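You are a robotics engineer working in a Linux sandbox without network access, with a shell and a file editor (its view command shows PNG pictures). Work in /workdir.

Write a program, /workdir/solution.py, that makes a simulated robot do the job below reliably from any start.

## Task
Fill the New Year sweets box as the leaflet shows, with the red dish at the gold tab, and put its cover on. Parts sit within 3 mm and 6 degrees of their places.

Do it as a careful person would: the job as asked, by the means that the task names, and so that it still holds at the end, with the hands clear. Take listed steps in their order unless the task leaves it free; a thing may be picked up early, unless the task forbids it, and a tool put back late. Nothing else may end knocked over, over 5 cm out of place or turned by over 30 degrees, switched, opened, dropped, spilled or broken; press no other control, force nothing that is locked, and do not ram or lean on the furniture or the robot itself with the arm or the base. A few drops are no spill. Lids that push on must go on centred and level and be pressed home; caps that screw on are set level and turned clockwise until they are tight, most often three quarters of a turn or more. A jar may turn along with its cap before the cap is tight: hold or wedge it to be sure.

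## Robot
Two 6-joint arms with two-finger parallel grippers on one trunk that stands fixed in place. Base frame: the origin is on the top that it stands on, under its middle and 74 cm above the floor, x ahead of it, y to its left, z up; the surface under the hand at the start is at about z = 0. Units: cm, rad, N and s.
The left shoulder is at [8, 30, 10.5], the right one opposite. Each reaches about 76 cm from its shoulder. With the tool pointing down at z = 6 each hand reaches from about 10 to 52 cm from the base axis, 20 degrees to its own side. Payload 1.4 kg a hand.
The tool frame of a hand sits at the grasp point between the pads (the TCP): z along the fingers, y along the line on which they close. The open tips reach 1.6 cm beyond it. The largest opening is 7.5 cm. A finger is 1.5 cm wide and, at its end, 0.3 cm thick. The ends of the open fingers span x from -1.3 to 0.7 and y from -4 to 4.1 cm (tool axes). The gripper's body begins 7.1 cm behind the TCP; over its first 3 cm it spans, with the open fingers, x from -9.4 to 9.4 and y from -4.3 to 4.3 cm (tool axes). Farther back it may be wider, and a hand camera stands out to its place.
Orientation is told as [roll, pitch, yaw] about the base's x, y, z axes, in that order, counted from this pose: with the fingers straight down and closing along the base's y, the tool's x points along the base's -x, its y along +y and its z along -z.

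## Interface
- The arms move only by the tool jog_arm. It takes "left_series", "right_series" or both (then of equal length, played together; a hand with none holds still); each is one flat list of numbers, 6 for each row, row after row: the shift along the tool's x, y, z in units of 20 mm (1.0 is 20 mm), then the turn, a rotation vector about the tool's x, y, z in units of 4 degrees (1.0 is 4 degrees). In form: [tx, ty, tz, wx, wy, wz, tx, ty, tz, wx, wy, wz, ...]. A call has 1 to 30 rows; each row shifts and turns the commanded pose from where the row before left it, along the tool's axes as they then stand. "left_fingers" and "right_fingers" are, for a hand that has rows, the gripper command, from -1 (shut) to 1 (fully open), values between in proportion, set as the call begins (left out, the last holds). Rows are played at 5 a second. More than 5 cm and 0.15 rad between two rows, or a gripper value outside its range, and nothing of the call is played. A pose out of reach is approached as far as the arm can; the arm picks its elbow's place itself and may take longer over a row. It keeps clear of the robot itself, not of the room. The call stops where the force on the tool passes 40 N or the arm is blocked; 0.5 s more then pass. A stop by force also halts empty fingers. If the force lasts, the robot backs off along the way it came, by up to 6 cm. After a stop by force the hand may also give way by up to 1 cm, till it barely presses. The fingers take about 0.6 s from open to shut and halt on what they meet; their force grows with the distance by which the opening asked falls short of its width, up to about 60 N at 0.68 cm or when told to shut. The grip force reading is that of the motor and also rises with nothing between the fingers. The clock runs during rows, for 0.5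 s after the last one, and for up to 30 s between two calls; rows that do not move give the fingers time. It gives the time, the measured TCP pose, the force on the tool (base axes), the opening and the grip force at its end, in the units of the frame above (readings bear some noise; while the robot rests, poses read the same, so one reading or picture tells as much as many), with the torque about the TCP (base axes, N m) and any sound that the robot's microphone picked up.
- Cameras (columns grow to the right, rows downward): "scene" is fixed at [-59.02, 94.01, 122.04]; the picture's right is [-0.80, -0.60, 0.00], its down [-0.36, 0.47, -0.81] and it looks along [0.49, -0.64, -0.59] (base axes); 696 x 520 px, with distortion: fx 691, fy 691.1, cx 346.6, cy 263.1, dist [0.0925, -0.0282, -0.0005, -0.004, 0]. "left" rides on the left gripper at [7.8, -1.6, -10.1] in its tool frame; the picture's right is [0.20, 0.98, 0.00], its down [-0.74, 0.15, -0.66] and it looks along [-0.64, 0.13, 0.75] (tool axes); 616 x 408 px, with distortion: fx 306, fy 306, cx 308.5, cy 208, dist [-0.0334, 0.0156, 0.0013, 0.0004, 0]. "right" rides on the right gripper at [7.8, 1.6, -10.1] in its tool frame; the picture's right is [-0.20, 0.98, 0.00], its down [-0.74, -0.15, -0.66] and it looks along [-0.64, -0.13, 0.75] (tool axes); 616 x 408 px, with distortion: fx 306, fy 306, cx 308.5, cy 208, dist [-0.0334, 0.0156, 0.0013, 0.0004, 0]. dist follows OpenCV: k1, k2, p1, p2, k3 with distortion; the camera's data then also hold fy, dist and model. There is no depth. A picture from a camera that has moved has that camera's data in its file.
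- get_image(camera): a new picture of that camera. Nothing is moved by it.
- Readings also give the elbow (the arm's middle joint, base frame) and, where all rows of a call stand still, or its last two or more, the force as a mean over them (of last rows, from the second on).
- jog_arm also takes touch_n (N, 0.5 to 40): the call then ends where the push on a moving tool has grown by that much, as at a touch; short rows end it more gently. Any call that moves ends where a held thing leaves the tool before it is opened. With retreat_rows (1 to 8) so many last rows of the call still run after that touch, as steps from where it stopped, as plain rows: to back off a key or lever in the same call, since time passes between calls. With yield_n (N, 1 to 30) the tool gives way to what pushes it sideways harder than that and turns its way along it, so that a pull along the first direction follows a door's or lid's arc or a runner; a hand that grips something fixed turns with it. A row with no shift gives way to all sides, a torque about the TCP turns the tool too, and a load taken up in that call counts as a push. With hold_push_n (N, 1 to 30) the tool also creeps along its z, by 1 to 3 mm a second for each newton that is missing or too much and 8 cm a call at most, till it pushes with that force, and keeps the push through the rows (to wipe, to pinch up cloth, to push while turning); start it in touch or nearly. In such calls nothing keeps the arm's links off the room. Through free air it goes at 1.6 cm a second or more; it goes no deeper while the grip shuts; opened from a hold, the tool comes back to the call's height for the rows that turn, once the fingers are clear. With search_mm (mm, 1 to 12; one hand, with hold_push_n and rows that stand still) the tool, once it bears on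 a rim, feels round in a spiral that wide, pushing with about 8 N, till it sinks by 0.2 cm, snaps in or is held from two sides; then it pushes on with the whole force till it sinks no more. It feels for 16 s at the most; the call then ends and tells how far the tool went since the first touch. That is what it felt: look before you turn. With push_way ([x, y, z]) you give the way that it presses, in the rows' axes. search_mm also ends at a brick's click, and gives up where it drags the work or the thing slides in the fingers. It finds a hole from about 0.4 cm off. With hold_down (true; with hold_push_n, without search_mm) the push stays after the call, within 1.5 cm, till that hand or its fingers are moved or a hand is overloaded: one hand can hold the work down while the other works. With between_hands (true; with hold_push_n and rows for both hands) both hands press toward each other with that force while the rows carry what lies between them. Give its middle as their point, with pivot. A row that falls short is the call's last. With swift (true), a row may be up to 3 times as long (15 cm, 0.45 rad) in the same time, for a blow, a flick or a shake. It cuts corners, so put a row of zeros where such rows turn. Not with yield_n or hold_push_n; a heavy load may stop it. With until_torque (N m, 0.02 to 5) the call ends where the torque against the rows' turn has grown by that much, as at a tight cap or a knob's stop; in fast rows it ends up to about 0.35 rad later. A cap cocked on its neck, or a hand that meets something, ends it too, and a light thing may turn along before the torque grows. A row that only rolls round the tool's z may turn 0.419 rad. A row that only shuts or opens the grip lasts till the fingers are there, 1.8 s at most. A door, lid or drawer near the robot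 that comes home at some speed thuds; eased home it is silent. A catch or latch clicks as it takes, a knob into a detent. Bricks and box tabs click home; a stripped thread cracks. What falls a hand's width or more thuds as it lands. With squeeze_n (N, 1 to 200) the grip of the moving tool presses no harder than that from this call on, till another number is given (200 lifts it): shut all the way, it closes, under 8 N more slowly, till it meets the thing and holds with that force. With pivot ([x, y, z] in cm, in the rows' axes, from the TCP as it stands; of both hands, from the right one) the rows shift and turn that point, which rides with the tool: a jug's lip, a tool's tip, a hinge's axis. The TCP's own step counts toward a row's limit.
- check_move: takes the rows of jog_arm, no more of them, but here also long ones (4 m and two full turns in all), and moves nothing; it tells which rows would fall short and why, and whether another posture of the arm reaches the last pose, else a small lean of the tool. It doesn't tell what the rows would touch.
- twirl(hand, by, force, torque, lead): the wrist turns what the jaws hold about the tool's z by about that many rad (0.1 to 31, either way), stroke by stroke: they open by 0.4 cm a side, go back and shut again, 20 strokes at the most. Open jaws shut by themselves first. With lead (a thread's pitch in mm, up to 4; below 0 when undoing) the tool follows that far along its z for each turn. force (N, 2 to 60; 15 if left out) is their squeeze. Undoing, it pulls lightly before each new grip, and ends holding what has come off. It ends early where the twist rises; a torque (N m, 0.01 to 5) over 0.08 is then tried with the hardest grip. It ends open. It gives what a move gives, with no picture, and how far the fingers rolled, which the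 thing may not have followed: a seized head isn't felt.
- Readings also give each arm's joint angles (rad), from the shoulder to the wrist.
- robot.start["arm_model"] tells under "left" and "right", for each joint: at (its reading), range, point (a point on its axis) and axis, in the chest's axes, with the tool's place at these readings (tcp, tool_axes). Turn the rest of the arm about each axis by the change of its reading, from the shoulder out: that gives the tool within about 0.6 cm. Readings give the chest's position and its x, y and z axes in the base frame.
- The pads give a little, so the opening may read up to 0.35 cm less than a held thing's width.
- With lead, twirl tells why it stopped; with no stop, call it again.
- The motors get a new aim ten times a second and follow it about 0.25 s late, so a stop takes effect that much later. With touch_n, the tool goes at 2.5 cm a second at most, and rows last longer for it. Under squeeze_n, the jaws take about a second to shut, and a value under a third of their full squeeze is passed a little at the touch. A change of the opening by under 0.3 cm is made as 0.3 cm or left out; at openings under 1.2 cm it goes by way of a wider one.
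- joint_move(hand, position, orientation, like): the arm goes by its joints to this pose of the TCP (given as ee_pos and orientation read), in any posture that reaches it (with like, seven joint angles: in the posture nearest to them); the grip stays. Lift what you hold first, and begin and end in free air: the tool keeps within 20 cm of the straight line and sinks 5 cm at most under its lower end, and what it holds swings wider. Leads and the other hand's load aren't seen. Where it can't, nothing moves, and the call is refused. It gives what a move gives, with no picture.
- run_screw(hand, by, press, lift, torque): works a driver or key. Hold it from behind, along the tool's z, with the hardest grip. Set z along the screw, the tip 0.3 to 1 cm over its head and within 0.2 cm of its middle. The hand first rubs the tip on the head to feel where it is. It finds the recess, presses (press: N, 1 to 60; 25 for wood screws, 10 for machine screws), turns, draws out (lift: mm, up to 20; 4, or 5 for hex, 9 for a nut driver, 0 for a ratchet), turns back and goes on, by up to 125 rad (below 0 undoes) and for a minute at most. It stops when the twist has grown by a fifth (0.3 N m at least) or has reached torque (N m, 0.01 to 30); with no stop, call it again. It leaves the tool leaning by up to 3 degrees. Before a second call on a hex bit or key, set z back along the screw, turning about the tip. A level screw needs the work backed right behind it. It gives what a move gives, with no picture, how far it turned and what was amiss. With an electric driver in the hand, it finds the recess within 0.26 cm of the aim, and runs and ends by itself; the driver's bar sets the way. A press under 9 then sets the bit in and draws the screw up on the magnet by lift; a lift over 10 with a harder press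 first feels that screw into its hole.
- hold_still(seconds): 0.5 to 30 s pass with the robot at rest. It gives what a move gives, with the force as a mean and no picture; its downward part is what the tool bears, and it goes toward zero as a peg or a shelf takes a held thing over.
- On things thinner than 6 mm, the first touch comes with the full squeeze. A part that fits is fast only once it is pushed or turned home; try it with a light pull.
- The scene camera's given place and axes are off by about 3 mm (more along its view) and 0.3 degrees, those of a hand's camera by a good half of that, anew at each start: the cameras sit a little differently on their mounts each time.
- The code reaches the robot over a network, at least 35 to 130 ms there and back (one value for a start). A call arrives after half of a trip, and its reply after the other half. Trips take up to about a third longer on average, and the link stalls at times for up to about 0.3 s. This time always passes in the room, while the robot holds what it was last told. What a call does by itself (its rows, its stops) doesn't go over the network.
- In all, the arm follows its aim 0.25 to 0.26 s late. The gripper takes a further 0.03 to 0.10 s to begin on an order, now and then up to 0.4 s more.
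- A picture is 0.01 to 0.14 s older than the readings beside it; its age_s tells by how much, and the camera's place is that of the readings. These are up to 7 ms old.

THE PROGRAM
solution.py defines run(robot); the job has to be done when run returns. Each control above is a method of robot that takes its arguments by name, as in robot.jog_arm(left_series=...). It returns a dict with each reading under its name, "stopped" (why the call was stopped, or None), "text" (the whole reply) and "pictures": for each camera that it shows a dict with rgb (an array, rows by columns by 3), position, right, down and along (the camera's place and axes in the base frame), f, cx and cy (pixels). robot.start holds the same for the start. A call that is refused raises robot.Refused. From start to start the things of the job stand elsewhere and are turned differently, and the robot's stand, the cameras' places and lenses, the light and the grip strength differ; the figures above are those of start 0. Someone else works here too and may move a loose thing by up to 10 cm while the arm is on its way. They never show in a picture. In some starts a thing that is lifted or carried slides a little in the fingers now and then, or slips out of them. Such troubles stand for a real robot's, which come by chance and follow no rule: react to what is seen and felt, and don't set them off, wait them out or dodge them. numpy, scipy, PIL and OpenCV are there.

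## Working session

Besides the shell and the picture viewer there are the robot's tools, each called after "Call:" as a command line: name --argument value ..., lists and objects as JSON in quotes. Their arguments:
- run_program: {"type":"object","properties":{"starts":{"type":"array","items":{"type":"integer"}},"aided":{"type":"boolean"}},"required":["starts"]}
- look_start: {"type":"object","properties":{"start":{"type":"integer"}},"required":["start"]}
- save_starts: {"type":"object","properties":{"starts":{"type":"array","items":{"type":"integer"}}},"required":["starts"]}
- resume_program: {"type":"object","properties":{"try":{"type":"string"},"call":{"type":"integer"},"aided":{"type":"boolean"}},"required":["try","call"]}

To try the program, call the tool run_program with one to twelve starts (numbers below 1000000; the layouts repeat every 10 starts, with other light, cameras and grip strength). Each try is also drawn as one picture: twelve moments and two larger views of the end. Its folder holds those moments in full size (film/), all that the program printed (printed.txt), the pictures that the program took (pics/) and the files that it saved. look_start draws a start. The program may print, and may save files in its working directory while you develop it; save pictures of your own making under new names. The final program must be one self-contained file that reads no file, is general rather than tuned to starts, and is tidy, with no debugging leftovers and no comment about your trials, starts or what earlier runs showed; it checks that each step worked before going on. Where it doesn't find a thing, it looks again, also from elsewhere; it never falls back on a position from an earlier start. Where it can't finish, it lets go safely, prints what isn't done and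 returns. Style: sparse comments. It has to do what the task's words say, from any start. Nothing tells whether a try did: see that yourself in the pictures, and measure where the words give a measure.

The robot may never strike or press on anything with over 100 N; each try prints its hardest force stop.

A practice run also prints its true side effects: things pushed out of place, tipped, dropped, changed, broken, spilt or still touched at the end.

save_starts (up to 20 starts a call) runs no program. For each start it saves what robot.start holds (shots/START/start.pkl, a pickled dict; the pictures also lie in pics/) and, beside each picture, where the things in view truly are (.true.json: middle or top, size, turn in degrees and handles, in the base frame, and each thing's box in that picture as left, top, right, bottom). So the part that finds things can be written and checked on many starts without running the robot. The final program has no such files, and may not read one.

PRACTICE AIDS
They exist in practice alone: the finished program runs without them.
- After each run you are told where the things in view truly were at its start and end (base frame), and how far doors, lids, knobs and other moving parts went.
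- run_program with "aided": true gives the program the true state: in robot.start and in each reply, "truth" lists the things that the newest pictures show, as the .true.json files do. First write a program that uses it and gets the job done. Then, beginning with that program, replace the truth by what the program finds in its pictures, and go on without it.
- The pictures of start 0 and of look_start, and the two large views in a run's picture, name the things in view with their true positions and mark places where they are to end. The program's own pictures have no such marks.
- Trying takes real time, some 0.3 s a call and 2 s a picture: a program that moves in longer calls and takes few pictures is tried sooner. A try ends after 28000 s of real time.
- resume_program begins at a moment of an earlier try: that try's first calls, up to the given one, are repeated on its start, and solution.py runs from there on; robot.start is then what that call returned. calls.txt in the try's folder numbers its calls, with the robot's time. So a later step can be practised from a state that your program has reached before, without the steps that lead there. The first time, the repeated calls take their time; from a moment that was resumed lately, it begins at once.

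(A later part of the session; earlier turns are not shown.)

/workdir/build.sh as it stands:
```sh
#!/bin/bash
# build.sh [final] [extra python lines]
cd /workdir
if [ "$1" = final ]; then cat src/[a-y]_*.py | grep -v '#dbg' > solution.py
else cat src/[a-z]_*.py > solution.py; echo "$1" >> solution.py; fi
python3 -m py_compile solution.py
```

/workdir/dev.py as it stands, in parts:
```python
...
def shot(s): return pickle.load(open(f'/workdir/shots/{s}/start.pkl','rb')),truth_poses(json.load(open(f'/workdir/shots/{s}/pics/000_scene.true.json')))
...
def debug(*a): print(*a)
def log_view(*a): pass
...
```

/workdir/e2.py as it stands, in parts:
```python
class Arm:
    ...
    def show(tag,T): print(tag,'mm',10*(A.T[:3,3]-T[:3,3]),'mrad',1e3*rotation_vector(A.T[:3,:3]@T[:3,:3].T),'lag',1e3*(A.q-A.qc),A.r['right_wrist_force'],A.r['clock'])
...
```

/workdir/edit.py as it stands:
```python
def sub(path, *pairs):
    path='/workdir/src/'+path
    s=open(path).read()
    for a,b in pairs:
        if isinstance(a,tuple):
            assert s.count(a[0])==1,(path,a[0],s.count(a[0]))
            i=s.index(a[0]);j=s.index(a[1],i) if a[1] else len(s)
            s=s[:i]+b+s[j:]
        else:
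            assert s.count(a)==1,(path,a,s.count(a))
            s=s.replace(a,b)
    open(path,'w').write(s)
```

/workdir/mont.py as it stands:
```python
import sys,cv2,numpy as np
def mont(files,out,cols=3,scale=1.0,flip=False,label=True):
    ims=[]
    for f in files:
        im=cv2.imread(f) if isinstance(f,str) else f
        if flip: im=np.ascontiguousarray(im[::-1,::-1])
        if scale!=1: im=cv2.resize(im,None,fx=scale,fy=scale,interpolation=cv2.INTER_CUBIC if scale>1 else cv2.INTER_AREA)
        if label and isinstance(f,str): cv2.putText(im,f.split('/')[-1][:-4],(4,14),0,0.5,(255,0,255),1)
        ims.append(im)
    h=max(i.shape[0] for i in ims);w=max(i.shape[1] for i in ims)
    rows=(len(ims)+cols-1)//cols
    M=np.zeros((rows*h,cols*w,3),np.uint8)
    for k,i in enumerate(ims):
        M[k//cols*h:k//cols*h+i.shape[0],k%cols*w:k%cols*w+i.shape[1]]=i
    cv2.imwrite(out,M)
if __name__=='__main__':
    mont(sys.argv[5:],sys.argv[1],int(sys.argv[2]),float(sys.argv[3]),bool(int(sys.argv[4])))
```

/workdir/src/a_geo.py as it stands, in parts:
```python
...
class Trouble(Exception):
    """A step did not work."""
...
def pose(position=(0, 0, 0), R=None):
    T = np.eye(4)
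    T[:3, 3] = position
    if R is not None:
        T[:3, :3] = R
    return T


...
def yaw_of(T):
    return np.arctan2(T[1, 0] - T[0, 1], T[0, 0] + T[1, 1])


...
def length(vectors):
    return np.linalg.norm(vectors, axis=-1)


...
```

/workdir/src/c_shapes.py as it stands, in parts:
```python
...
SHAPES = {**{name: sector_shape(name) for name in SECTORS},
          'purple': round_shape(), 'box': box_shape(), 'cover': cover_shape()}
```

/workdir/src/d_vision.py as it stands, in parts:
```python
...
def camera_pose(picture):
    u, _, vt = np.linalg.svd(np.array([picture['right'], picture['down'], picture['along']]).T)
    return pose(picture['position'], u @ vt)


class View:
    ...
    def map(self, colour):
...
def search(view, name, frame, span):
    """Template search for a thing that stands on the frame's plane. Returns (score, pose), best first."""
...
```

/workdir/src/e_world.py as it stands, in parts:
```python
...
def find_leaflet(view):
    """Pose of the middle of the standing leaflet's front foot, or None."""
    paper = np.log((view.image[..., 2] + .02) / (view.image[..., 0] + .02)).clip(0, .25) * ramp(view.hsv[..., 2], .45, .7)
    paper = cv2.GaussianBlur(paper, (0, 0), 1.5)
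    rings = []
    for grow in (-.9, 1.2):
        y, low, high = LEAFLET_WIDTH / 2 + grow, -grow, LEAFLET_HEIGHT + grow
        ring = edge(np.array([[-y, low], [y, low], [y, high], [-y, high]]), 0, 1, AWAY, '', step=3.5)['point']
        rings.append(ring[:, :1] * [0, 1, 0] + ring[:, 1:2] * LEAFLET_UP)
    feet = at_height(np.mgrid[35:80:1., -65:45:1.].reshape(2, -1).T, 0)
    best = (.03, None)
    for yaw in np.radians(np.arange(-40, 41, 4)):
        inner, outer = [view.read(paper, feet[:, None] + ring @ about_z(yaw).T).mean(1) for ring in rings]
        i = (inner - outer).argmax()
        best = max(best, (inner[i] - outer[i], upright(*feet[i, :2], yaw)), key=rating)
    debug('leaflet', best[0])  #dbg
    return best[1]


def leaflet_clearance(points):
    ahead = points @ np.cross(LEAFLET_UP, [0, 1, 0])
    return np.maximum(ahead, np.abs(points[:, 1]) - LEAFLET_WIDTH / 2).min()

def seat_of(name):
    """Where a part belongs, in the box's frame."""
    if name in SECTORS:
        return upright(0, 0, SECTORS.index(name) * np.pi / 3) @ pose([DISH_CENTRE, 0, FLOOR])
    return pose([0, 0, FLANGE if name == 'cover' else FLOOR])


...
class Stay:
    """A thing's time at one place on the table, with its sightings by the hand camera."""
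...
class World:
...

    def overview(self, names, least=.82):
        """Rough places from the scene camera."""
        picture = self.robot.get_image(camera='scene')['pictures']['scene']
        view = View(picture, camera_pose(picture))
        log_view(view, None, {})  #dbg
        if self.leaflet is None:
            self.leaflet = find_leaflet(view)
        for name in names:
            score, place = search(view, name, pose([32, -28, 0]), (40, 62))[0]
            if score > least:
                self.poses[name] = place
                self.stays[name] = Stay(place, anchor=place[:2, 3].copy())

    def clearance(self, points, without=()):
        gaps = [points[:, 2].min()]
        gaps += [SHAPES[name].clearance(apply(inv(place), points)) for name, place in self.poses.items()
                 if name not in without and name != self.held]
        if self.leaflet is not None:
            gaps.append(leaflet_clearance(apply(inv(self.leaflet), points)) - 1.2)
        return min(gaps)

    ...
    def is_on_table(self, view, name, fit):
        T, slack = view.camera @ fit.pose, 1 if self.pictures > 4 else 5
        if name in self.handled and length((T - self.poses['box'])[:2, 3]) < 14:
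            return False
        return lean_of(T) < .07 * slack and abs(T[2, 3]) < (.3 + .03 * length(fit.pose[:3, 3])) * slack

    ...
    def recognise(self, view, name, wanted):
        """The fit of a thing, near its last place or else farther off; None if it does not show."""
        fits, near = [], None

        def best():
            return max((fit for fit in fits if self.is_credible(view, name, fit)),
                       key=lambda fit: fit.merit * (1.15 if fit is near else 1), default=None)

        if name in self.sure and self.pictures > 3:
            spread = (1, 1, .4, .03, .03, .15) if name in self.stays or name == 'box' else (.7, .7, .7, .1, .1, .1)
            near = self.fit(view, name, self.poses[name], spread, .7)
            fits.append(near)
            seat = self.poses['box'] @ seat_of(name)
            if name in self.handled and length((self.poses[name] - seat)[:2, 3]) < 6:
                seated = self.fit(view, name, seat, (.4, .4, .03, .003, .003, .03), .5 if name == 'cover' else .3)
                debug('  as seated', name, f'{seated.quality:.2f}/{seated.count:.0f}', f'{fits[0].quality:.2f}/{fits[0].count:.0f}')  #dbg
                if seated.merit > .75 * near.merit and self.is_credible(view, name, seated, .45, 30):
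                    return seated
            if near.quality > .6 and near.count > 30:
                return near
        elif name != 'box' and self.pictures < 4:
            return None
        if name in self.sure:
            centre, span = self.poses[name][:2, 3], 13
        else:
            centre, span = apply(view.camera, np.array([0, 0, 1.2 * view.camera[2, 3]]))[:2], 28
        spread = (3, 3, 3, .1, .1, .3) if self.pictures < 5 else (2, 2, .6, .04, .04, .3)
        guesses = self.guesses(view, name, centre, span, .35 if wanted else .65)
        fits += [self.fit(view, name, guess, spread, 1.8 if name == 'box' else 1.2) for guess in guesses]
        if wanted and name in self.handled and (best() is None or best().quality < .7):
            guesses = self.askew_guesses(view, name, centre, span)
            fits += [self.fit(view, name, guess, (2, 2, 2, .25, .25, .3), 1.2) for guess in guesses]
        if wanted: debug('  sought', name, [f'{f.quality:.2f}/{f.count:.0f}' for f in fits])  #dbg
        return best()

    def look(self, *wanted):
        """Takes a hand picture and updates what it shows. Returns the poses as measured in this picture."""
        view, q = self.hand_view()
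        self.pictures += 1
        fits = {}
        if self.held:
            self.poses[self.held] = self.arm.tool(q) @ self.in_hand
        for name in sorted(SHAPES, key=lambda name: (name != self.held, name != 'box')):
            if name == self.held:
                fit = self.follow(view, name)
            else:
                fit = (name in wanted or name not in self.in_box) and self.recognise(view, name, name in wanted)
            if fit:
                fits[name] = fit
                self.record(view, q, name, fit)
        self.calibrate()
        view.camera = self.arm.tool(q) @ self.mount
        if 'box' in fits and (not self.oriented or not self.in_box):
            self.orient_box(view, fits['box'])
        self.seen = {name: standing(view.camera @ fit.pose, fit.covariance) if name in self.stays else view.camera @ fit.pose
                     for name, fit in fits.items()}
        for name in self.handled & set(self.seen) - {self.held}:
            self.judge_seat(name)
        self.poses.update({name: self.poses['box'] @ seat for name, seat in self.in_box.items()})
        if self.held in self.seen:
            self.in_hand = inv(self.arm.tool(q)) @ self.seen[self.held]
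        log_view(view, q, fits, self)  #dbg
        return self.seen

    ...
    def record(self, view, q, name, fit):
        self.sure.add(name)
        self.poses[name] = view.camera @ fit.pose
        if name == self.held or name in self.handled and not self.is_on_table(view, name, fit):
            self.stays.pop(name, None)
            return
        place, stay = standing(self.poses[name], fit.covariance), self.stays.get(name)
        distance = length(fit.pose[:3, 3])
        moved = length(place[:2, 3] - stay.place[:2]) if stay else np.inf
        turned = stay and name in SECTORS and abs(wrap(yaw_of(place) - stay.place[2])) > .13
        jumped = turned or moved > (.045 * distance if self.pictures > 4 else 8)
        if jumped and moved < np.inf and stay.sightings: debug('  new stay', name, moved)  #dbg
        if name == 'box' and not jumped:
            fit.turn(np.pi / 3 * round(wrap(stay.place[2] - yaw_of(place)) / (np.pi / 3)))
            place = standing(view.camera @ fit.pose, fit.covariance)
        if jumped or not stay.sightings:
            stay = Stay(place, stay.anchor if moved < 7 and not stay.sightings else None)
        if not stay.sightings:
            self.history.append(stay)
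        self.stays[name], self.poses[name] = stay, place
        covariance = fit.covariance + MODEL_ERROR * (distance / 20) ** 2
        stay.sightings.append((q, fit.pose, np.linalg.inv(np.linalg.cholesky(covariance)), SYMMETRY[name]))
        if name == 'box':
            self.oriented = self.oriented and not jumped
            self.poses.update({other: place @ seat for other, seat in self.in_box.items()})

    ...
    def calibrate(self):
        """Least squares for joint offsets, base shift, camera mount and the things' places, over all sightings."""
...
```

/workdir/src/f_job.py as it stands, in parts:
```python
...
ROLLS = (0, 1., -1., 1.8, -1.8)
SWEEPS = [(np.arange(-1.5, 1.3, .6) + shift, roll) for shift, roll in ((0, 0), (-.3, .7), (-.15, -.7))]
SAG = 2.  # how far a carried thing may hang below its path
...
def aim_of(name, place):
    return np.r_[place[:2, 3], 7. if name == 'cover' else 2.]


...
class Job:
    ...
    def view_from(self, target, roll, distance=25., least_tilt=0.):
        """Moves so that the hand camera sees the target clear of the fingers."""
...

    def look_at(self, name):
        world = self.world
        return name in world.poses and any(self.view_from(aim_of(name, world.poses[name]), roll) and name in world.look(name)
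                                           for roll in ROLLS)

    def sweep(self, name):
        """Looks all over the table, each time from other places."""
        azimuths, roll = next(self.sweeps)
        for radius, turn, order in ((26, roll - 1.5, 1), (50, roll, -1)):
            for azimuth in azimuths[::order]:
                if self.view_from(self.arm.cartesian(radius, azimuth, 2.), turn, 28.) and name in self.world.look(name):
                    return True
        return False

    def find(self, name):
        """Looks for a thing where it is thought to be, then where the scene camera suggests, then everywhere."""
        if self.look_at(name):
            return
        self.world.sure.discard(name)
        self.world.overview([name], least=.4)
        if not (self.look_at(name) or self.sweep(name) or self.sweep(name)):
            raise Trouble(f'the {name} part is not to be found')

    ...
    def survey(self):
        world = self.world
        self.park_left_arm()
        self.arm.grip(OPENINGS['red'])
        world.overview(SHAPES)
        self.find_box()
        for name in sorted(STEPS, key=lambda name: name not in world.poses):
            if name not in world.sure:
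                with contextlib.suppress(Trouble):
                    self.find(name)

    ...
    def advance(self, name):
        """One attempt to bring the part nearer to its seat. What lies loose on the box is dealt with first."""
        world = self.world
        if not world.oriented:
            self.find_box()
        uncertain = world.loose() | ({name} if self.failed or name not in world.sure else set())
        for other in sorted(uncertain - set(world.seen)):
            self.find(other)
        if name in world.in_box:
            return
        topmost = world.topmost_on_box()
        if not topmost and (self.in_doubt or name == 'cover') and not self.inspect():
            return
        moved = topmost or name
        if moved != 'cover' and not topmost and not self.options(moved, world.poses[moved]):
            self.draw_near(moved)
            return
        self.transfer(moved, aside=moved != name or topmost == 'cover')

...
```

View /workdir/runs/030_start2150/pics/004_scene.png

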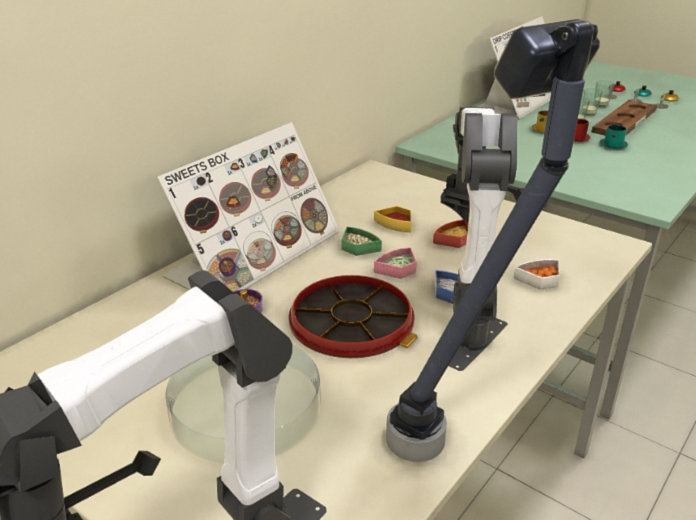

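```bash
cd /workdir && python3 show.py 031_start2150 20 31 32 37; grep -n "poses\[" src/f_job.py | wc -l; grep -n "\.poses" src/e_world.py | cut -c1-170
```

```text
16
78:        self.poses, self.stays, self.history, self.in_box, self.seen = {}, {}, [], {}, {}
96:                self.poses[name] = place
101:        gaps += [SHAPES[name].clearance(apply(inv(place), points)) for name, place in self.poses.items()
109:        points, tab = apply(raised(place, 2.), SHAPES[name].hull), apply(self.poses['box'], TAB.mean(0))
118:                if length((self.poses[name] - self.poses['box'])[:2, 3]) < (27 if name == 'cover' else 19)]
119:        return max(near, key=lambda name: (name == 'cover', self.poses[name][2, 3]), default=None)
136:        return [(SHAPES[name], inv(view.camera) @ self.poses[name]) for name in SHAPES if name in self.sure - set(without)]
147:        if name in self.handled and length((T - self.poses['box'])[:2, 3]) < 14:
167:        fits = [self.fit(view, name, self.poses[name], [.3] * 3 + [.04] * 3, .4)]
170:                guess = raised(pads @ pose(R=rotation([0, swing, 0])) @ inv(pads) @ self.poses[name], -slide)
181:        yaw = yaw_of(self.poses[name]) if name in self.sure else 0
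205:            near = self.fit(view, name, self.poses[name], spread, .7)
207:            seat = self.poses['box'] @ seat_of(name)
208:            if name in self.handled and length((self.poses[name] - seat)[:2, 3]) < 6:
218:            centre, span = self.poses[name][:2, 3], 13
236:            self.poses[self.held] = self.arm.tool(q) @ self.in_hand
253:        self.poses.update({name: self.poses['box'] @ seat for name, seat in self.in_box.items()})
260:        miss = offset(name, self.seen.get('box', self.poses['box']) @ seat_of(name), self.seen[name])
268:        self.poses[name] = view.camera @ fit.pose
272:        place, stay = standing(self.poses[name], fit.covariance), self.stays.get(name)
285:        self.stays[name], self.poses[name] = stay, place
290:            self.poses.update({other: place @ seat for other, seat in self.in_box.items()})
309:            self.poses['box'] = self.poses['box'] @ upright(0, 0, angle)
340:            self.poses[name] = upright(*stay.place)
```

View /tmp/a.png

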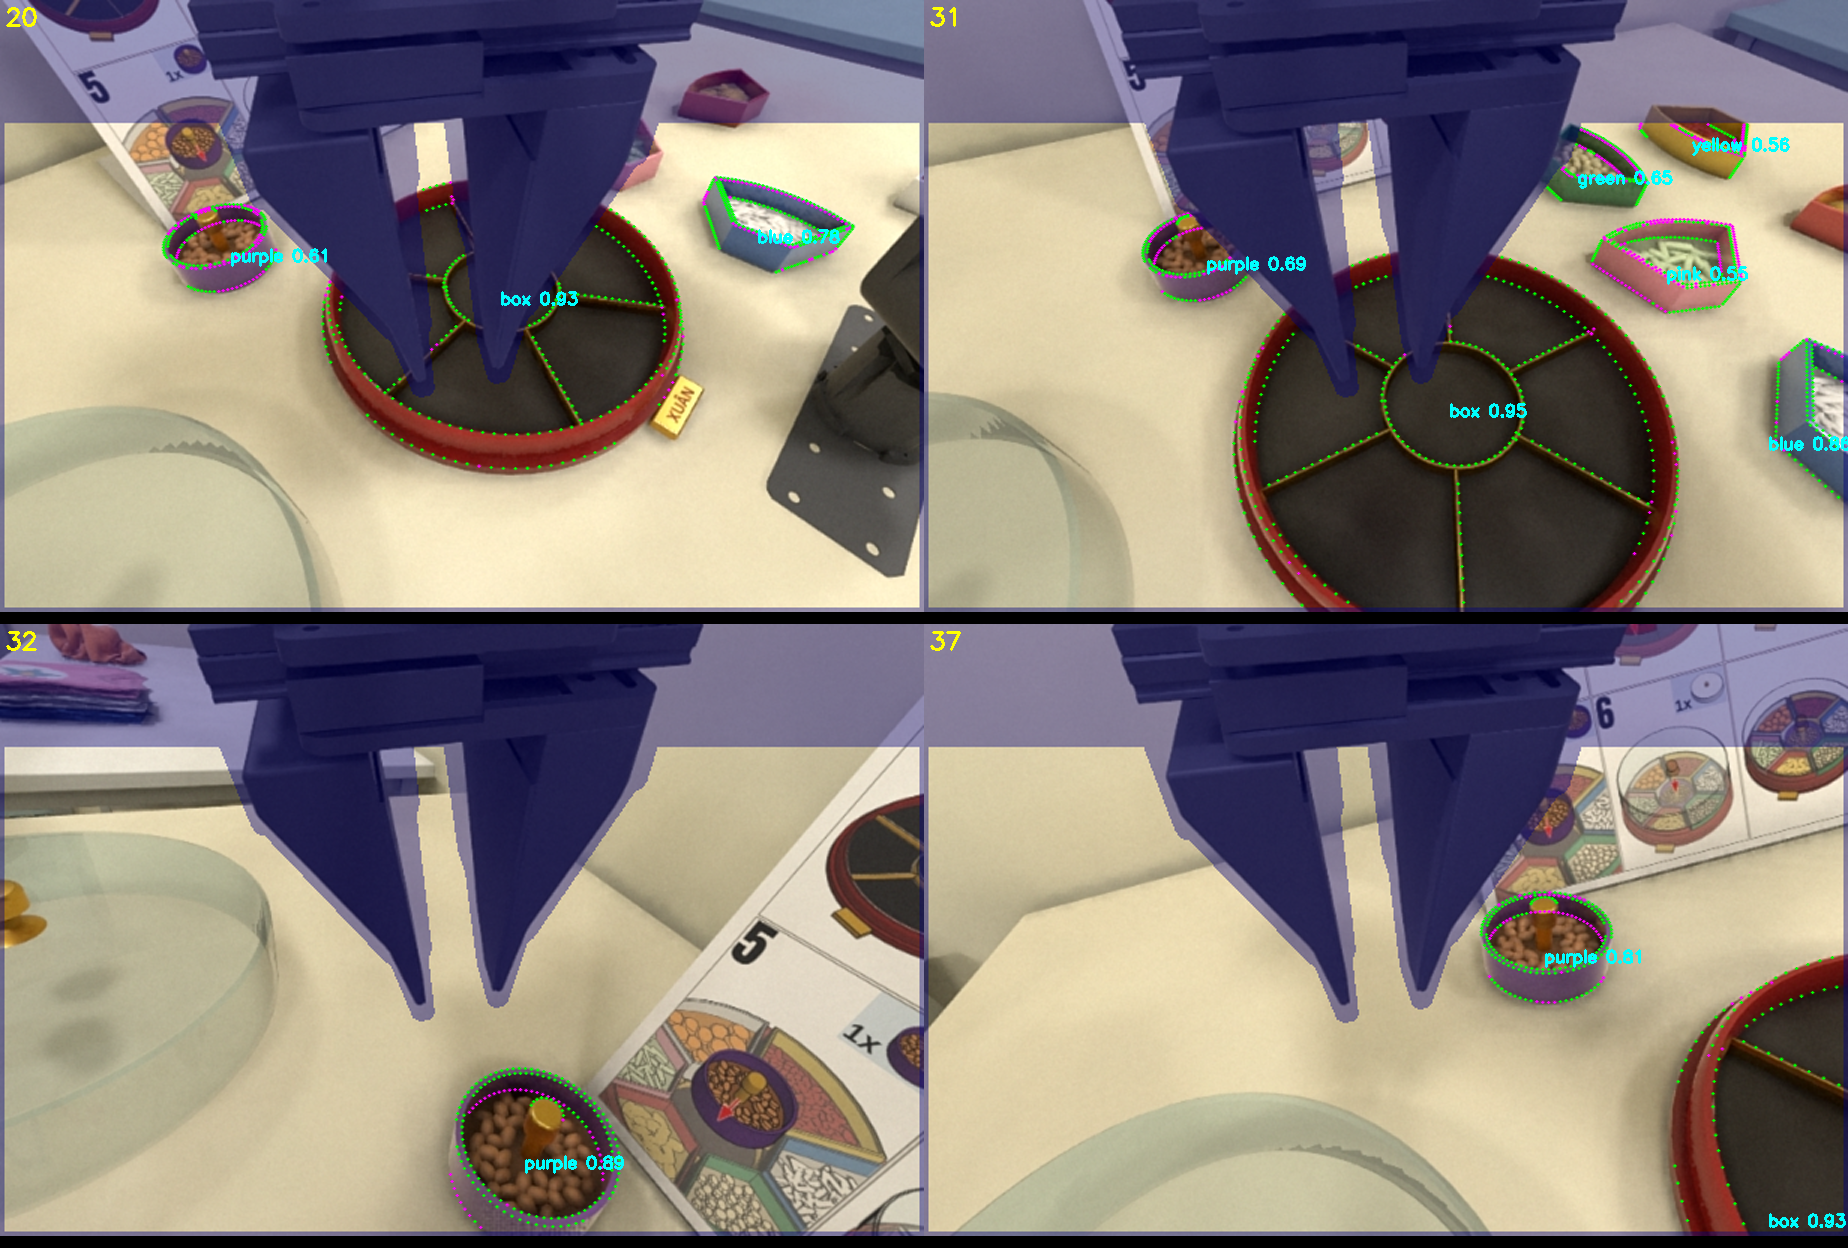

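```bash
cd /workdir && python3 - <<'E'
from edit import sub
sub('e_world.py',
('''    """Pose of the middle of the standing leaflet's front foot, or None."""''','''    """Score and pose of the middle of the standing leaflet's front foot; the pose is None if it does not show."""'''),
("""    debug('leaflet', best[0])  #dbg
    return best[1]
""","""    debug('leaflet', best[0])  #dbg
    return best


def find_on_table(view, name):
    return search(view, name, pose([32, -28, 0]), (40, 62))[0]
"""),
(("    def overview(self, names, least=.82):","    def clearance(self, points, without=()):"),
'''    def scene_view(self, reply=None):
        picture = (reply or self.robot.get_image(camera='scene'))['pictures']['scene']
        log_view(View(picture, camera_pose(picture)), None, {})  #dbg
        return View(picture, camera_pose(picture))

    def overview(self):
        """Rough places from the scene camera, before and after the left arm has made way."""
        views = [self.scene_view(self.robot.start), self.scene_view()]
        self.leaflet = max(map(find_leaflet, views), key=rating)[1]
        for name in SHAPES:
            score, place = max((find_on_table(view, name) for view in views), key=rating)
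            if score > .82:
                self.poses[name] = place
                self.stays[name] = Stay(place, anchor=place[:2, 3].copy())

    def lose(self, name):
        """The thing is not where it was thought to be. A place that only the scene camera gave is dropped."""
        self.sure.discard(name)
        stay = self.stays.get(name)
        if stay and stay.anchor is not None and not stay.sightings:
            del self.poses[name], self.stays[name]

'''),
("1 if self.pictures > 4 else 5","1 if self.pictures > 3 else 5"),
("if name in self.sure and self.pictures > 3:","if name in self.sure and self.pictures > 2:"),
("""            seat = self.poses['box'] @ seat_of(name)
            if name in self.handled and length((self.poses[name] - seat)[:2, 3]) < 6:
""","""            seat = self.poses['box'] @ seat_of(name) if name in self.handled else None
            if seat is not None and length((self.poses[name] - seat)[:2, 3]) < 6:
"""),
("elif name != 'box' and self.pictures < 4:","elif name != 'box' and self.pictures < 3:"),
("if self.pictures < 5 else (2, 2, .6","if self.pictures < 4 else (2, 2, .6"),
("""        self.pictures += 1
        fits = {}
""","""        fits = {}
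"""),
("""        self.calibrate()
""","""        self.pictures += bool(fits)
        self.calibrate()
"""),
(".045 * distance if self.pictures > 4 else 8",".045 * distance if self.pictures > 3 else 8"))
sub('f_job.py',
("SWEEPS = [(np.arange(-1.5, 1.3, .6) + shift, roll) for shift, roll in ((0, 0), (-.3, .7), (-.15, -.7))]",
 "SWEEPS = [(np.linspace(-1.6, 1.2, 6) + shift, roll) for shift, roll in ((0, 0), (-.25, .7), (.1, -.5))]"),
(("    def look_at(self, name):","    def sweep(self, name):"),
'''    def look_at(self, name, place):
        return any(self.view_from(aim_of(name, place), roll) and name in self.world.look(name) for roll in ROLLS)

'''),
(("        if self.look_at(name):\n","            raise Trouble(f'the {name} part is not to be found')"),
'''        world = self.world
        if name in world.poses and self.look_at(name, world.poses[name]):
            return
        world.lose(name)
        score, hint = find_on_table(world.scene_view(), name)
        debug('HINT', name, score, hint[:2, 3])  #dbg
        if not (score > .4 and self.look_at(name, hint) or self.sweep(name) or self.sweep(name)):
'''),
("world.overview(SHAPES)","world.overview()"),
("({name} if self.failed or name not in world.sure else set())","({name} if self.in_doubt or name not in world.sure else set())"))
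E
grep -n "pictures" src/*.py | cut -c1-170; sed -n '/def scene_view/,/def clearance/p' src/e_world.py;  sed -n '/def look_at/,/def inspect/p' src/f_job.py
```

```text
src/d_vision.py:1:# ---------------------------------------------------------------- pictures
src/e_world.py:80:        self.given_mount = inv(arm.reading) @ camera_pose(robot.start['pictures'][arm.side])
src/e_world.py:83:        self.sure, self.handled, self.oriented, self.pictures = set(), set(), False, 0
src/e_world.py:91:        picture = (reply or self.robot.get_image(camera='scene'))['pictures']['scene']
src/e_world.py:135:        picture = self.robot.get_image(camera=self.arm.side)['pictures'][self.arm.side]
src/e_world.py:159:        T, slack = view.camera @ fit.pose, 1 if self.pictures > 3 else 5
src/e_world.py:216:        if name in self.sure and self.pictures > 2:
src/e_world.py:228:        elif name != 'box' and self.pictures < 3:
src/e_world.py:234:        spread = (3, 3, 3, .1, .1, .3) if self.pictures < 4 else (2, 2, .6, .04, .04, .3)
src/e_world.py:257:        self.pictures += bool(fits)
src/e_world.py:289:        jumped = turned or moved > (.045 * distance if self.pictures > 3 else 8)
src/e_world.py:328:        for _ in range(4 if self.pictures < 8 else 2):
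src/e_world.py:336:                    weight = 1 / (1 + miss @ miss / (16 if self.pictures > 4 else 4000))
src/f_job.py:195:            if world.pictures < 5 or not world.oriented:
src/z_debug.py:12:        e.update(opening=w.arm.opening, poses=dict(w.poses), sure=set(w.sure), held=w.held, in_hand=w.in_hand, in_box=dict(w.in_box), cal=np.r_[w.arm.of
src/z_debug.py:25:    debug('STATE', tag, 'clock', job.arm.reply['clock'], 'pictures', job.world.pictures)
    def scene_view(self, reply=None):
        picture = (reply or self.robot.get_image(camera='scene'))['pictures']['scene']
        log_view(View(picture, camera_pose(picture)), None, {})  #dbg
        return View(picture, camera_pose(picture))

    def overview(self):
        """Rough places from the scene camera, before and after the left arm has made way."""
        views = [self.scene_view(self.robot.start), self.scene_view()]
        self.leaflet = max(map(find_leaflet, views), key=rating)[1]
        for name in SHAPES:
            score, place = max((find_on_table(view, name) for view in views), key=rating)
            if score > .82:
                self.poses[name] = place
                self.stays[name] = Stay(place, anchor=place[:2, 3].copy())

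    def lose(self, name):
        """The thing is not where it was thought to be. A place that only the scene camera gave is dropped."""
        self.sure.discard(name)
        stay = self.stays.get(name)
        if stay and stay.anchor is not None and not stay.sightings:
            del self.poses[name], self.stays[name]

    def clearance(self, points, without=()):
    def look_at(self, name, place):
        return any(self.view_from(aim_of(name, place), roll) and name in self.world.look(name) for roll in ROLLS)

    def sweep(self, name):
        """Looks all over the table, each time from other places."""
        azimuths, roll = next(self.sweeps)
        for radius, turn, order in ((26, roll - 1.5, 1), (50, roll, -1)):
            for azimuth in azimuths[::order]:
                if self.view_from(self.arm.cartesian(radius, azimuth, 2.), turn, 28.) and name in self.world.look(name):
                    return True
        return False

    def find(self, name):
        """Looks for a thing where it is thought to be, then where the scene camera suggests, then everywhere."""
        world = self.world
        if name in world.poses and self.look_at(name, world.poses[name]):
            return
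        world.lose(name)
        score, hint = find_on_table(world.scene_view(), name)
        debug('HINT', name, score, hint[:2, 3])  #dbg
        if not (score > .4 and self.look_at(name, hint) or self.sweep(name) or self.sweep(name)):
            raise Trouble(f'the {name} part is not to be found')

    def find_box(self):
        """Looks at the box from several sides, until the arm is calibrated on it and its tab is known."""
        world = self.world
        self.find('box')
        for roll, distance, tilt, aside in ((1.3, 25, 0, 0), (-1.3, 25, 0, 0), (0, 30, .4, 0),
                                            (-.6, 24, 0, -8), (1.9, 25, 0, 0), (-1.9, 25, 0, 0),
                                            (0, 22, 0, 8), (1.3, 22, 0, -8), (-1.3, 22, 0, -8)):
            if world.pictures < 5 or not world.oriented:
                if self.view_from(aim_of('box', world.poses['box']) + [aside, 0, 0], roll, distance, tilt):
                    world.look('box')
        if not world.oriented:
            raise Trouble('the gold tab is not to be found')

    def survey(self):
        world = self.world
        self.park_left_arm()
        self.arm.grip(OPENINGS['red'])
        world.overview()
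        self.find_box()
        for name in sorted(STEPS, key=lambda name: name not in world.poses):
            if name not in world.sure:
                with contextlib.suppress(Trouble):
                    self.find(name)

    def inspect(self):
```

Call:
save_starts --starts '[20000,20011,20022,20033,20044,20055,20066,20077,20088,20099,31100,31111,31122,31133,31144,31155,31166,31177,31188,31199]'

```text
shots/20000: start.pkl, pics/000_scene.true.json, pics/000_right.true.json, pics/000_left.true.json
shots/20011: start.pkl, pics/000_scene.true.json, pics/000_right.true.json, pics/000_left.true.json
shots/20022: start.pkl, pics/000_scene.true.json, pics/000_right.true.json, pics/000_left.true.json
shots/20033: start.pkl, pics/000_scene.true.json, pics/000_right.true.json, pics/000_left.true.json
shots/20044: start.pkl, pics/000_scene.true.json, pics/000_right.true.json, pics/000_left.true.json
shots/20055: start.pkl, pics/000_scene.true.json, pics/000_right.true.json, pics/000_left.true.json
shots/20066: start.pkl, pics/000_scene.true.json, pics/000_right.true.json, pics/000_left.true.json
shots/20077: start.pkl, pics/000_scene.true.json, pics/000_right.true.json, pics/000_left.true.json
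shots/20088: start.pkl, pics/000_scene.true.json, pics/000_right.true.json, pics/000_left.true.json
shots/20099: start.pkl, pics/000_scene.true.json, pics/000_right.true.json, pics/000_left.true.json
shots/31100: start.pkl, pics/000_scene.true.json, pics/000_right.true.json, pics/000_left.true.json
shots/31111: start.pkl, pics/000_scene.true.json, pics/000_right.true.json, pics/000_left.true.json
shots/31122: start.pkl, pics/000_scene.true.json, pics/000_right.true.json, pics/000_left.true.json
shots/31133: start.pkl, pics/000_scene.true.json, pics/000_right.true.json, pics/000_left.true.json
shots/31144: start.pkl, pics/000_scene.true.json, pics/000_right.true.json, pics/000_left.true.json
shots/31155: start.pkl, pics/000_scene.true.json, pics/000_right.true.json, pics/000_left.true.json
shots/31166: start.pkl, pics/000_scene.true.json, pics/000_right.true.json, pics/000_left.true.json
shots/31177: start.pkl, pics/000_scene.true.json, pics/000_right.true.json, pics/000_left.true.json
shots/31188: start.pkl, pics/000_scene.true.json, pics/000_right.true.json, pics/000_left.true.json
shots/31199: start.pkl, pics/000_scene.true.json, pics/000_right.true.json, pics/000_left.true.json
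```

Call:
save_starts --starts '[42200,42211,42222,42233,42244,42255,42266,42277,42288,42299,53300,53311,53322,53333,53344,53355,53366,53377,53388,53399]'

```text
shots/42200: start.pkl, pics/000_scene.true.json, pics/000_right.true.json, pics/000_left.true.json
shots/42211: start.pkl, pics/000_scene.true.json, pics/000_right.true.json, pics/000_left.true.json
shots/42222: start.pkl, pics/000_scene.true.json, pics/000_right.true.json, pics/000_left.true.json
shots/42233: start.pkl, pics/000_scene.true.json, pics/000_right.true.json, pics/000_left.true.json
shots/42244: start.pkl, pics/000_scene.true.json, pics/000_right.true.json, pics/000_left.true.json
shots/42255: start.pkl, pics/000_scene.true.json, pics/000_right.true.json, pics/000_left.true.json
shots/42266: start.pkl, pics/000_scene.true.json, pics/000_right.true.json, pics/000_left.true.json
shots/42277: start.pkl, pics/000_scene.true.json, pics/000_right.true.json, pics/000_left.true.json
shots/42288: start.pkl, pics/000_scene.true.json, pics/000_right.true.json, pics/000_left.true.json
shots/42299: start.pkl, pics/000_scene.true.json, pics/000_right.true.json, pics/000_left.true.json
shots/53300: start.pkl, pics/000_scene.true.json, pics/000_right.true.json, pics/000_left.true.json
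shots/53311: start.pkl, pics/000_scene.true.json, pics/000_right.true.json, pics/000_left.true.json
shots/53322: start.pkl, pics/000_scene.true.json, pics/000_right.true.json, pics/000_left.true.json
shots/53333: start.pkl, pics/000_scene.true.json, pics/000_right.true.json, pics/000_left.true.json
shots/53344: start.pkl, pics/000_scene.true.json, pics/000_right.true.json, pics/000_left.true.json
shots/53355: start.pkl, pics/000_scene.true.json, pics/000_right.true.json, pics/000_left.true.json
shots/53366: start.pkl, pics/000_scene.true.json, pics/000_right.true.json, pics/000_left.true.json
shots/53377: start.pkl, pics/000_scene.true.json, pics/000_right.true.json, pics/000_left.true.json
shots/53388: start.pkl, pics/000_scene.true.json, pics/000_right.true.json, pics/000_left.true.json
shots/53399: start.pkl, pics/000_scene.true.json, pics/000_right.true.json, pics/000_left.true.json
```

```bash
cd /workdir && cat > t22.py <<'E'
from dev import *
import os
from multiprocessing import Pool
def debug(*a): pass
LEAF={0:(65.2,-28.0,-90),1:(65.9,-26.4,-92),2:(65.9,-25,-90),3:(65.7,-26.6,-90),4:(66.2,-28.8,-90),5:(65.7,-27.8,-90),6:(65.9,-23.3,-91),7:(66,-23.6,-90),8:(65.7,-26.3,-90),9:(66,-19.7,-90)}
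def one(s):
    cv2.setNumThreads(1)
    st,tr=shot(s);p=st['pictures']['scene'];v=View(p,camera_pose(p));t=time.process_time()
    sc,L=find_leaflet(v);x,y,a=LEAF[s%10]
    out=f"{s:6} cam {np.round(p['position']).astype(int)} leaf {sc:.2f} "+('NONE' if L is None else f"{L[0,3]-x+8.5:5.1f} {L[1,3]-y:5.1f} {np.degrees(yaw_of(L))-a-90:3.0f}")
    for n in SHAPES:
        sc,T=find_on_table(v,n);e=length((T-tr[n])[:2,3]) if n in tr else -1
        if sc<.82 or e>3 or e<0: out+=f" | {n} {sc:.2f}/{e:.0f}"+('!!' if sc>.82 and (e>3 or e<0) else '')
    return out+f' ({time.process_time()-t:.0f}s)'
S=sorted(int(d) for d in os.listdir('shots'))
with Pool(4) as P: print('\n'.join(P.map(one,S)))
E
nproc; python3 t22.py
```

```text
2
leaflet 0.08604626
leaflet 0.075866796
leaflet 0.085065305
leaflet 0.08382359
leaflet 0.07043012
leaflet 0.06816427
leaflet 0.08227534
leaflet 0.074223034
leaflet 0.0878251
leaflet 0.07434193
leaflet 0.07501171
leaflet 0.06588555
leaflet 0.083596
leaflet 0.06478966
leaflet 0.080694765
leaflet 0.09093227
leaflet 0.088476926
leaflet 0.09307785
leaflet 0.06397183
leaflet 0.07969074
leaflet 0.07883465
leaflet 0.06730833
leaflet 0.08695092
leaflet 0.084094286
leaflet 0.06599812
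leaflet 0.08447242
leaflet 0.08788564
leaflet 0.08009213
leaflet 0.07437056
leaflet 0.08394705
leaflet 0.13305165
leaflet 0.09300593
leaflet 0.074963406
leaflet 0.07678693
leaflet 0.06794135
leaflet 0.08636769
leaflet 0.08308453
leaflet 0.07300372
leaflet 0.078302346
leaflet 0.075085096
leaflet 0.088865295
leaflet 0.066833235
leaflet 0.081576444
leaflet 0.08195127
leaflet 0.08379107
leaflet 0.07067209
leaflet 0.086415626
leaflet 0.06758826
leaflet 0.07603667
leaflet 0.081077546
leaflet 0.08347956
leaflet 0.07155041
leaflet 0.09679481
leaflet 0.086033225
leaflet 0.0814355
leaflet 0.08748034
leaflet 0.080513485
leaflet 0.08610129
leaflet 0.07495421
leaflet 0.06787619
     0 cam [-59  94 122] leaf 0.08  -0.7   1.0   0 | red 0.72/15 | blue 0.77/1 (2s)
     1 cam [ 7 51 92] leaf 0.07  -1.4   1.4   2 | cover 0.58/74 (2s)
     2 cam [-4 35 96] leaf 0.09  -0.4   0.0   0 | white 0.69/1 (2s)
     3 cam [ -6 -79  99] leaf 0.07  -0.2  -0.4   0 | purple 0.68/1 (2s)
     4 cam [-25  33  85] leaf 0.09  -1.7  -0.2   0 (2s)
     5 cam [ -9  29 100] leaf 0.08  -1.2  -0.2   0 | red 0.70/17 | white 0.46/56 (2s)
     6 cam [ 5 38 99] leaf 0.09  -1.4   1.3   1 | red 0.49/30 | blue 0.80/1 | white 0.40/66 (2s)
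     7 cam [-36  58 107] leaf 0.08   0.5   0.6   0 | red 0.70/23 (2s)
     8 cam [ -6 -22 120] leaf 0.07  -1.2   1.3   0 (2s)
     9 cam [-11  45  86] leaf 0.08  -1.5   0.7   0 | white 0.55/61 | cover 0.81/1 (2s)
    10 cam [-7 33 98] leaf 0.13   0.3  -1.0   0 | red 0.68/15 (2s)
    11 cam [-21  53  75] leaf 0.09  -1.4   1.4   2 | white 0.58/17 | cover 0.59/71 (2s)
    12 cam [-27  44  72] leaf 0.08  -1.4   0.0   0 | blue 0.61/7 | white 0.61/24 (2s)
    13 cam [-15  40  86] leaf 0.06  -1.2   0.6   0 | red 0.67/30 | green 0.72/2 (2s)
    14 cam [ 3 42 94] leaf 0.08  -0.7  -0.2   0 (2s)
    15 cam [-19  44  81] leaf 0.09  -0.2  -0.2   0 | white 0.52/58 (2s)
    16 cam [ -35 -104  106] leaf 0.07  -1.4  -0.7   1 | pink 0.78/2 | purple 0.50/67 | box 0.86/3!! (2s)
    17 cam [-29  81  85] leaf 0.08  -1.5   0.6   0 | red 0.74/22 | green 1.10/3!! | yellow 1.16/3!! | white 0.82/3 | purple 0.45/62 | box 1.25/3!! | cover 0.54/57 (2s)
    18 cam [ -45 -106  161] leaf 0.07  -1.2   0.3   0 | purple 0.50/66 (2s)
    19 cam [-19  40  85] leaf 0.09  -0.5  -0.3   0 (2s)
 20000 cam [-3 38 96] leaf 0.08  -0.7   0.0   0 | red 0.69/15 (2s)
 20011 cam [-26  47 129] leaf 0.08  -0.4   1.4  -2 | red 0.69/3 | white 0.53/2 | cover 0.57/1 (2s)
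 20022 cam [-8 28 99] leaf 0.08  -1.4   0.0   0 | red 0.66/24 (2s)
 20033 cam [-39 -93 116] leaf 0.07  -1.2   0.6   0 | purple 0.61/1 (2s)
 20044 cam [-22  50  70] leaf 0.09  -0.7  -0.2   0 | white 0.57/16 (2s)
 20055 cam [-23  48  72] leaf 0.09  -1.2   0.8   0 | white 0.57/14 (2s)
 20066 cam [-98 132 127] leaf 0.06   0.6   0.3  -3 | red 0.63/28 | blue 0.82/1 (2s)
 20077 cam [  -7 -126  105] leaf 0.08  -1.5  -0.4   0 | blue 0.61/59 (2s)
 20088 cam [ -6 -14 120] leaf 0.07  -1.2   0.3   0 | pink 0.75/1 (2s)
 20099 cam [-12  55  73] leaf 0.07  -0.5  -0.3   0 | white 0.65/18 | cover 0.48/68 (2s)
 31100 cam [-45  53 108] leaf 0.08  -0.7   1.0   0 | red 0.70/15 | blue 0.79/1 (2s)
 31111 cam [  1  34 105] leaf 0.07  -1.4   0.4  -2 | white 0.39/65 (2s)
 31122 cam [-16  42  83] leaf 0.08  -2.4   1.0   0 (2s)
 31133 cam [  0 -14 117] leaf 0.07  -0.2   0.6   0 (2s)
 31144 cam [-27  37  80] leaf 0.09   0.3  -1.2   0 (2s)
 31155 cam [-7 54 78] leaf 0.08  -2.2   0.8   0 | white 0.64/14 | cover 0.50/71 (2s)
 31166 cam [ -24 -105  113] leaf 0.08  -0.4   0.3   1 | box 0.63/2 (2s)
 31177 cam [ -10 -132   97] leaf 0.07  -0.5   0.6   0 | blue 0.60/48 (2s)
 31188 cam [ -8 -14 156] leaf 0.08  -1.2   0.3   0 (2s)
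 31199 cam [-33  77  92] leaf 0.08  -0.5  -0.3   0 | cover 0.48/61 (2s)
 42200 cam [-18  44  82] leaf 0.09  -0.7   1.0   0 (2s)
 42211 cam [-15  75 111] leaf 0.07  -0.4   0.4  -2 | white 0.55/18 (2s)
 42222 cam [  8 -85 100] leaf 0.08  -1.4   0.0   0 | box 0.70/1 (2s)
 42233 cam [-38 -98  42] leaf 0.07  -1.2  -0.4   0 | purple 0.67/2 | cover 0.72/0 (2s)
 42244 cam [-21  40  82] leaf 0.10  -0.7   0.8   0 | white 0.56/62 (2s)
 42255 cam [-22  47  74] leaf 0.09  -1.2   0.8   0 | yellow 1.06/3!! | white 0.56/14 (2s)
 42266 cam [-39  71  94] leaf 0.08  -0.4   1.3   1 | red 0.62/29 | blue 0.57/9 | white 0.63/1 | cover 0.58/67 (2s)
 42277 cam [-50  67  84] leaf 0.09  -0.5   0.6   0 | red 0.73/22 | blue 0.55/50 (2s)
 42288 cam [-30 -94 125] leaf 0.07  -0.2   1.3   0 | purple 0.50/66 (2s)
 42299 cam [-20  41  83] leaf 0.08  -0.5   0.7   0 (2s)
 53300 cam [-4 46 89] leaf 0.09  -1.7   0.0   0 (2s)
 53311 cam [10 46 98] leaf 0.08  -0.4   0.4  -2 | cover 0.71/1 (2s)
 53322 cam [-13  30  96] leaf 0.09  -1.4   0.0   0 | red 0.69/23 (2s)
 53333 cam [ -3  -9 115] leaf 0.07  -0.2  -0.4   0 (2s)
 53344 cam [-5 47 87] leaf 0.08  -1.7   0.8   0 | white 0.54/16 | cover 0.44/1 (2s)
 53355 cam [-12  27  99] leaf 0.08  -1.2   0.8   0 | red 0.69/16 | white 0.44/57 (2s)
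 53366 cam [  4 -83  96] leaf 0.08  -0.4   0.3   1 | pink 0.38/1 | box 0.70/1 (2s)
 53377 cam [-34  37 124] leaf 0.09   0.5  -0.4   0 | red 0.63/0 | blue 0.58/85 (2s)
 53388 cam [ -47 -105  161] leaf 0.07  -1.2  -0.7   0 | purple 0.50/67 (2s)
 53399 cam [-26  94 142] leaf 0.07  -0.5  -0.3   0 | red 0.80/1 | white 0.49/61 | cover 0.48/64 (2s)
```

```bash
cd /workdir && ./build.sh && echo ok
```

```text
ok
```

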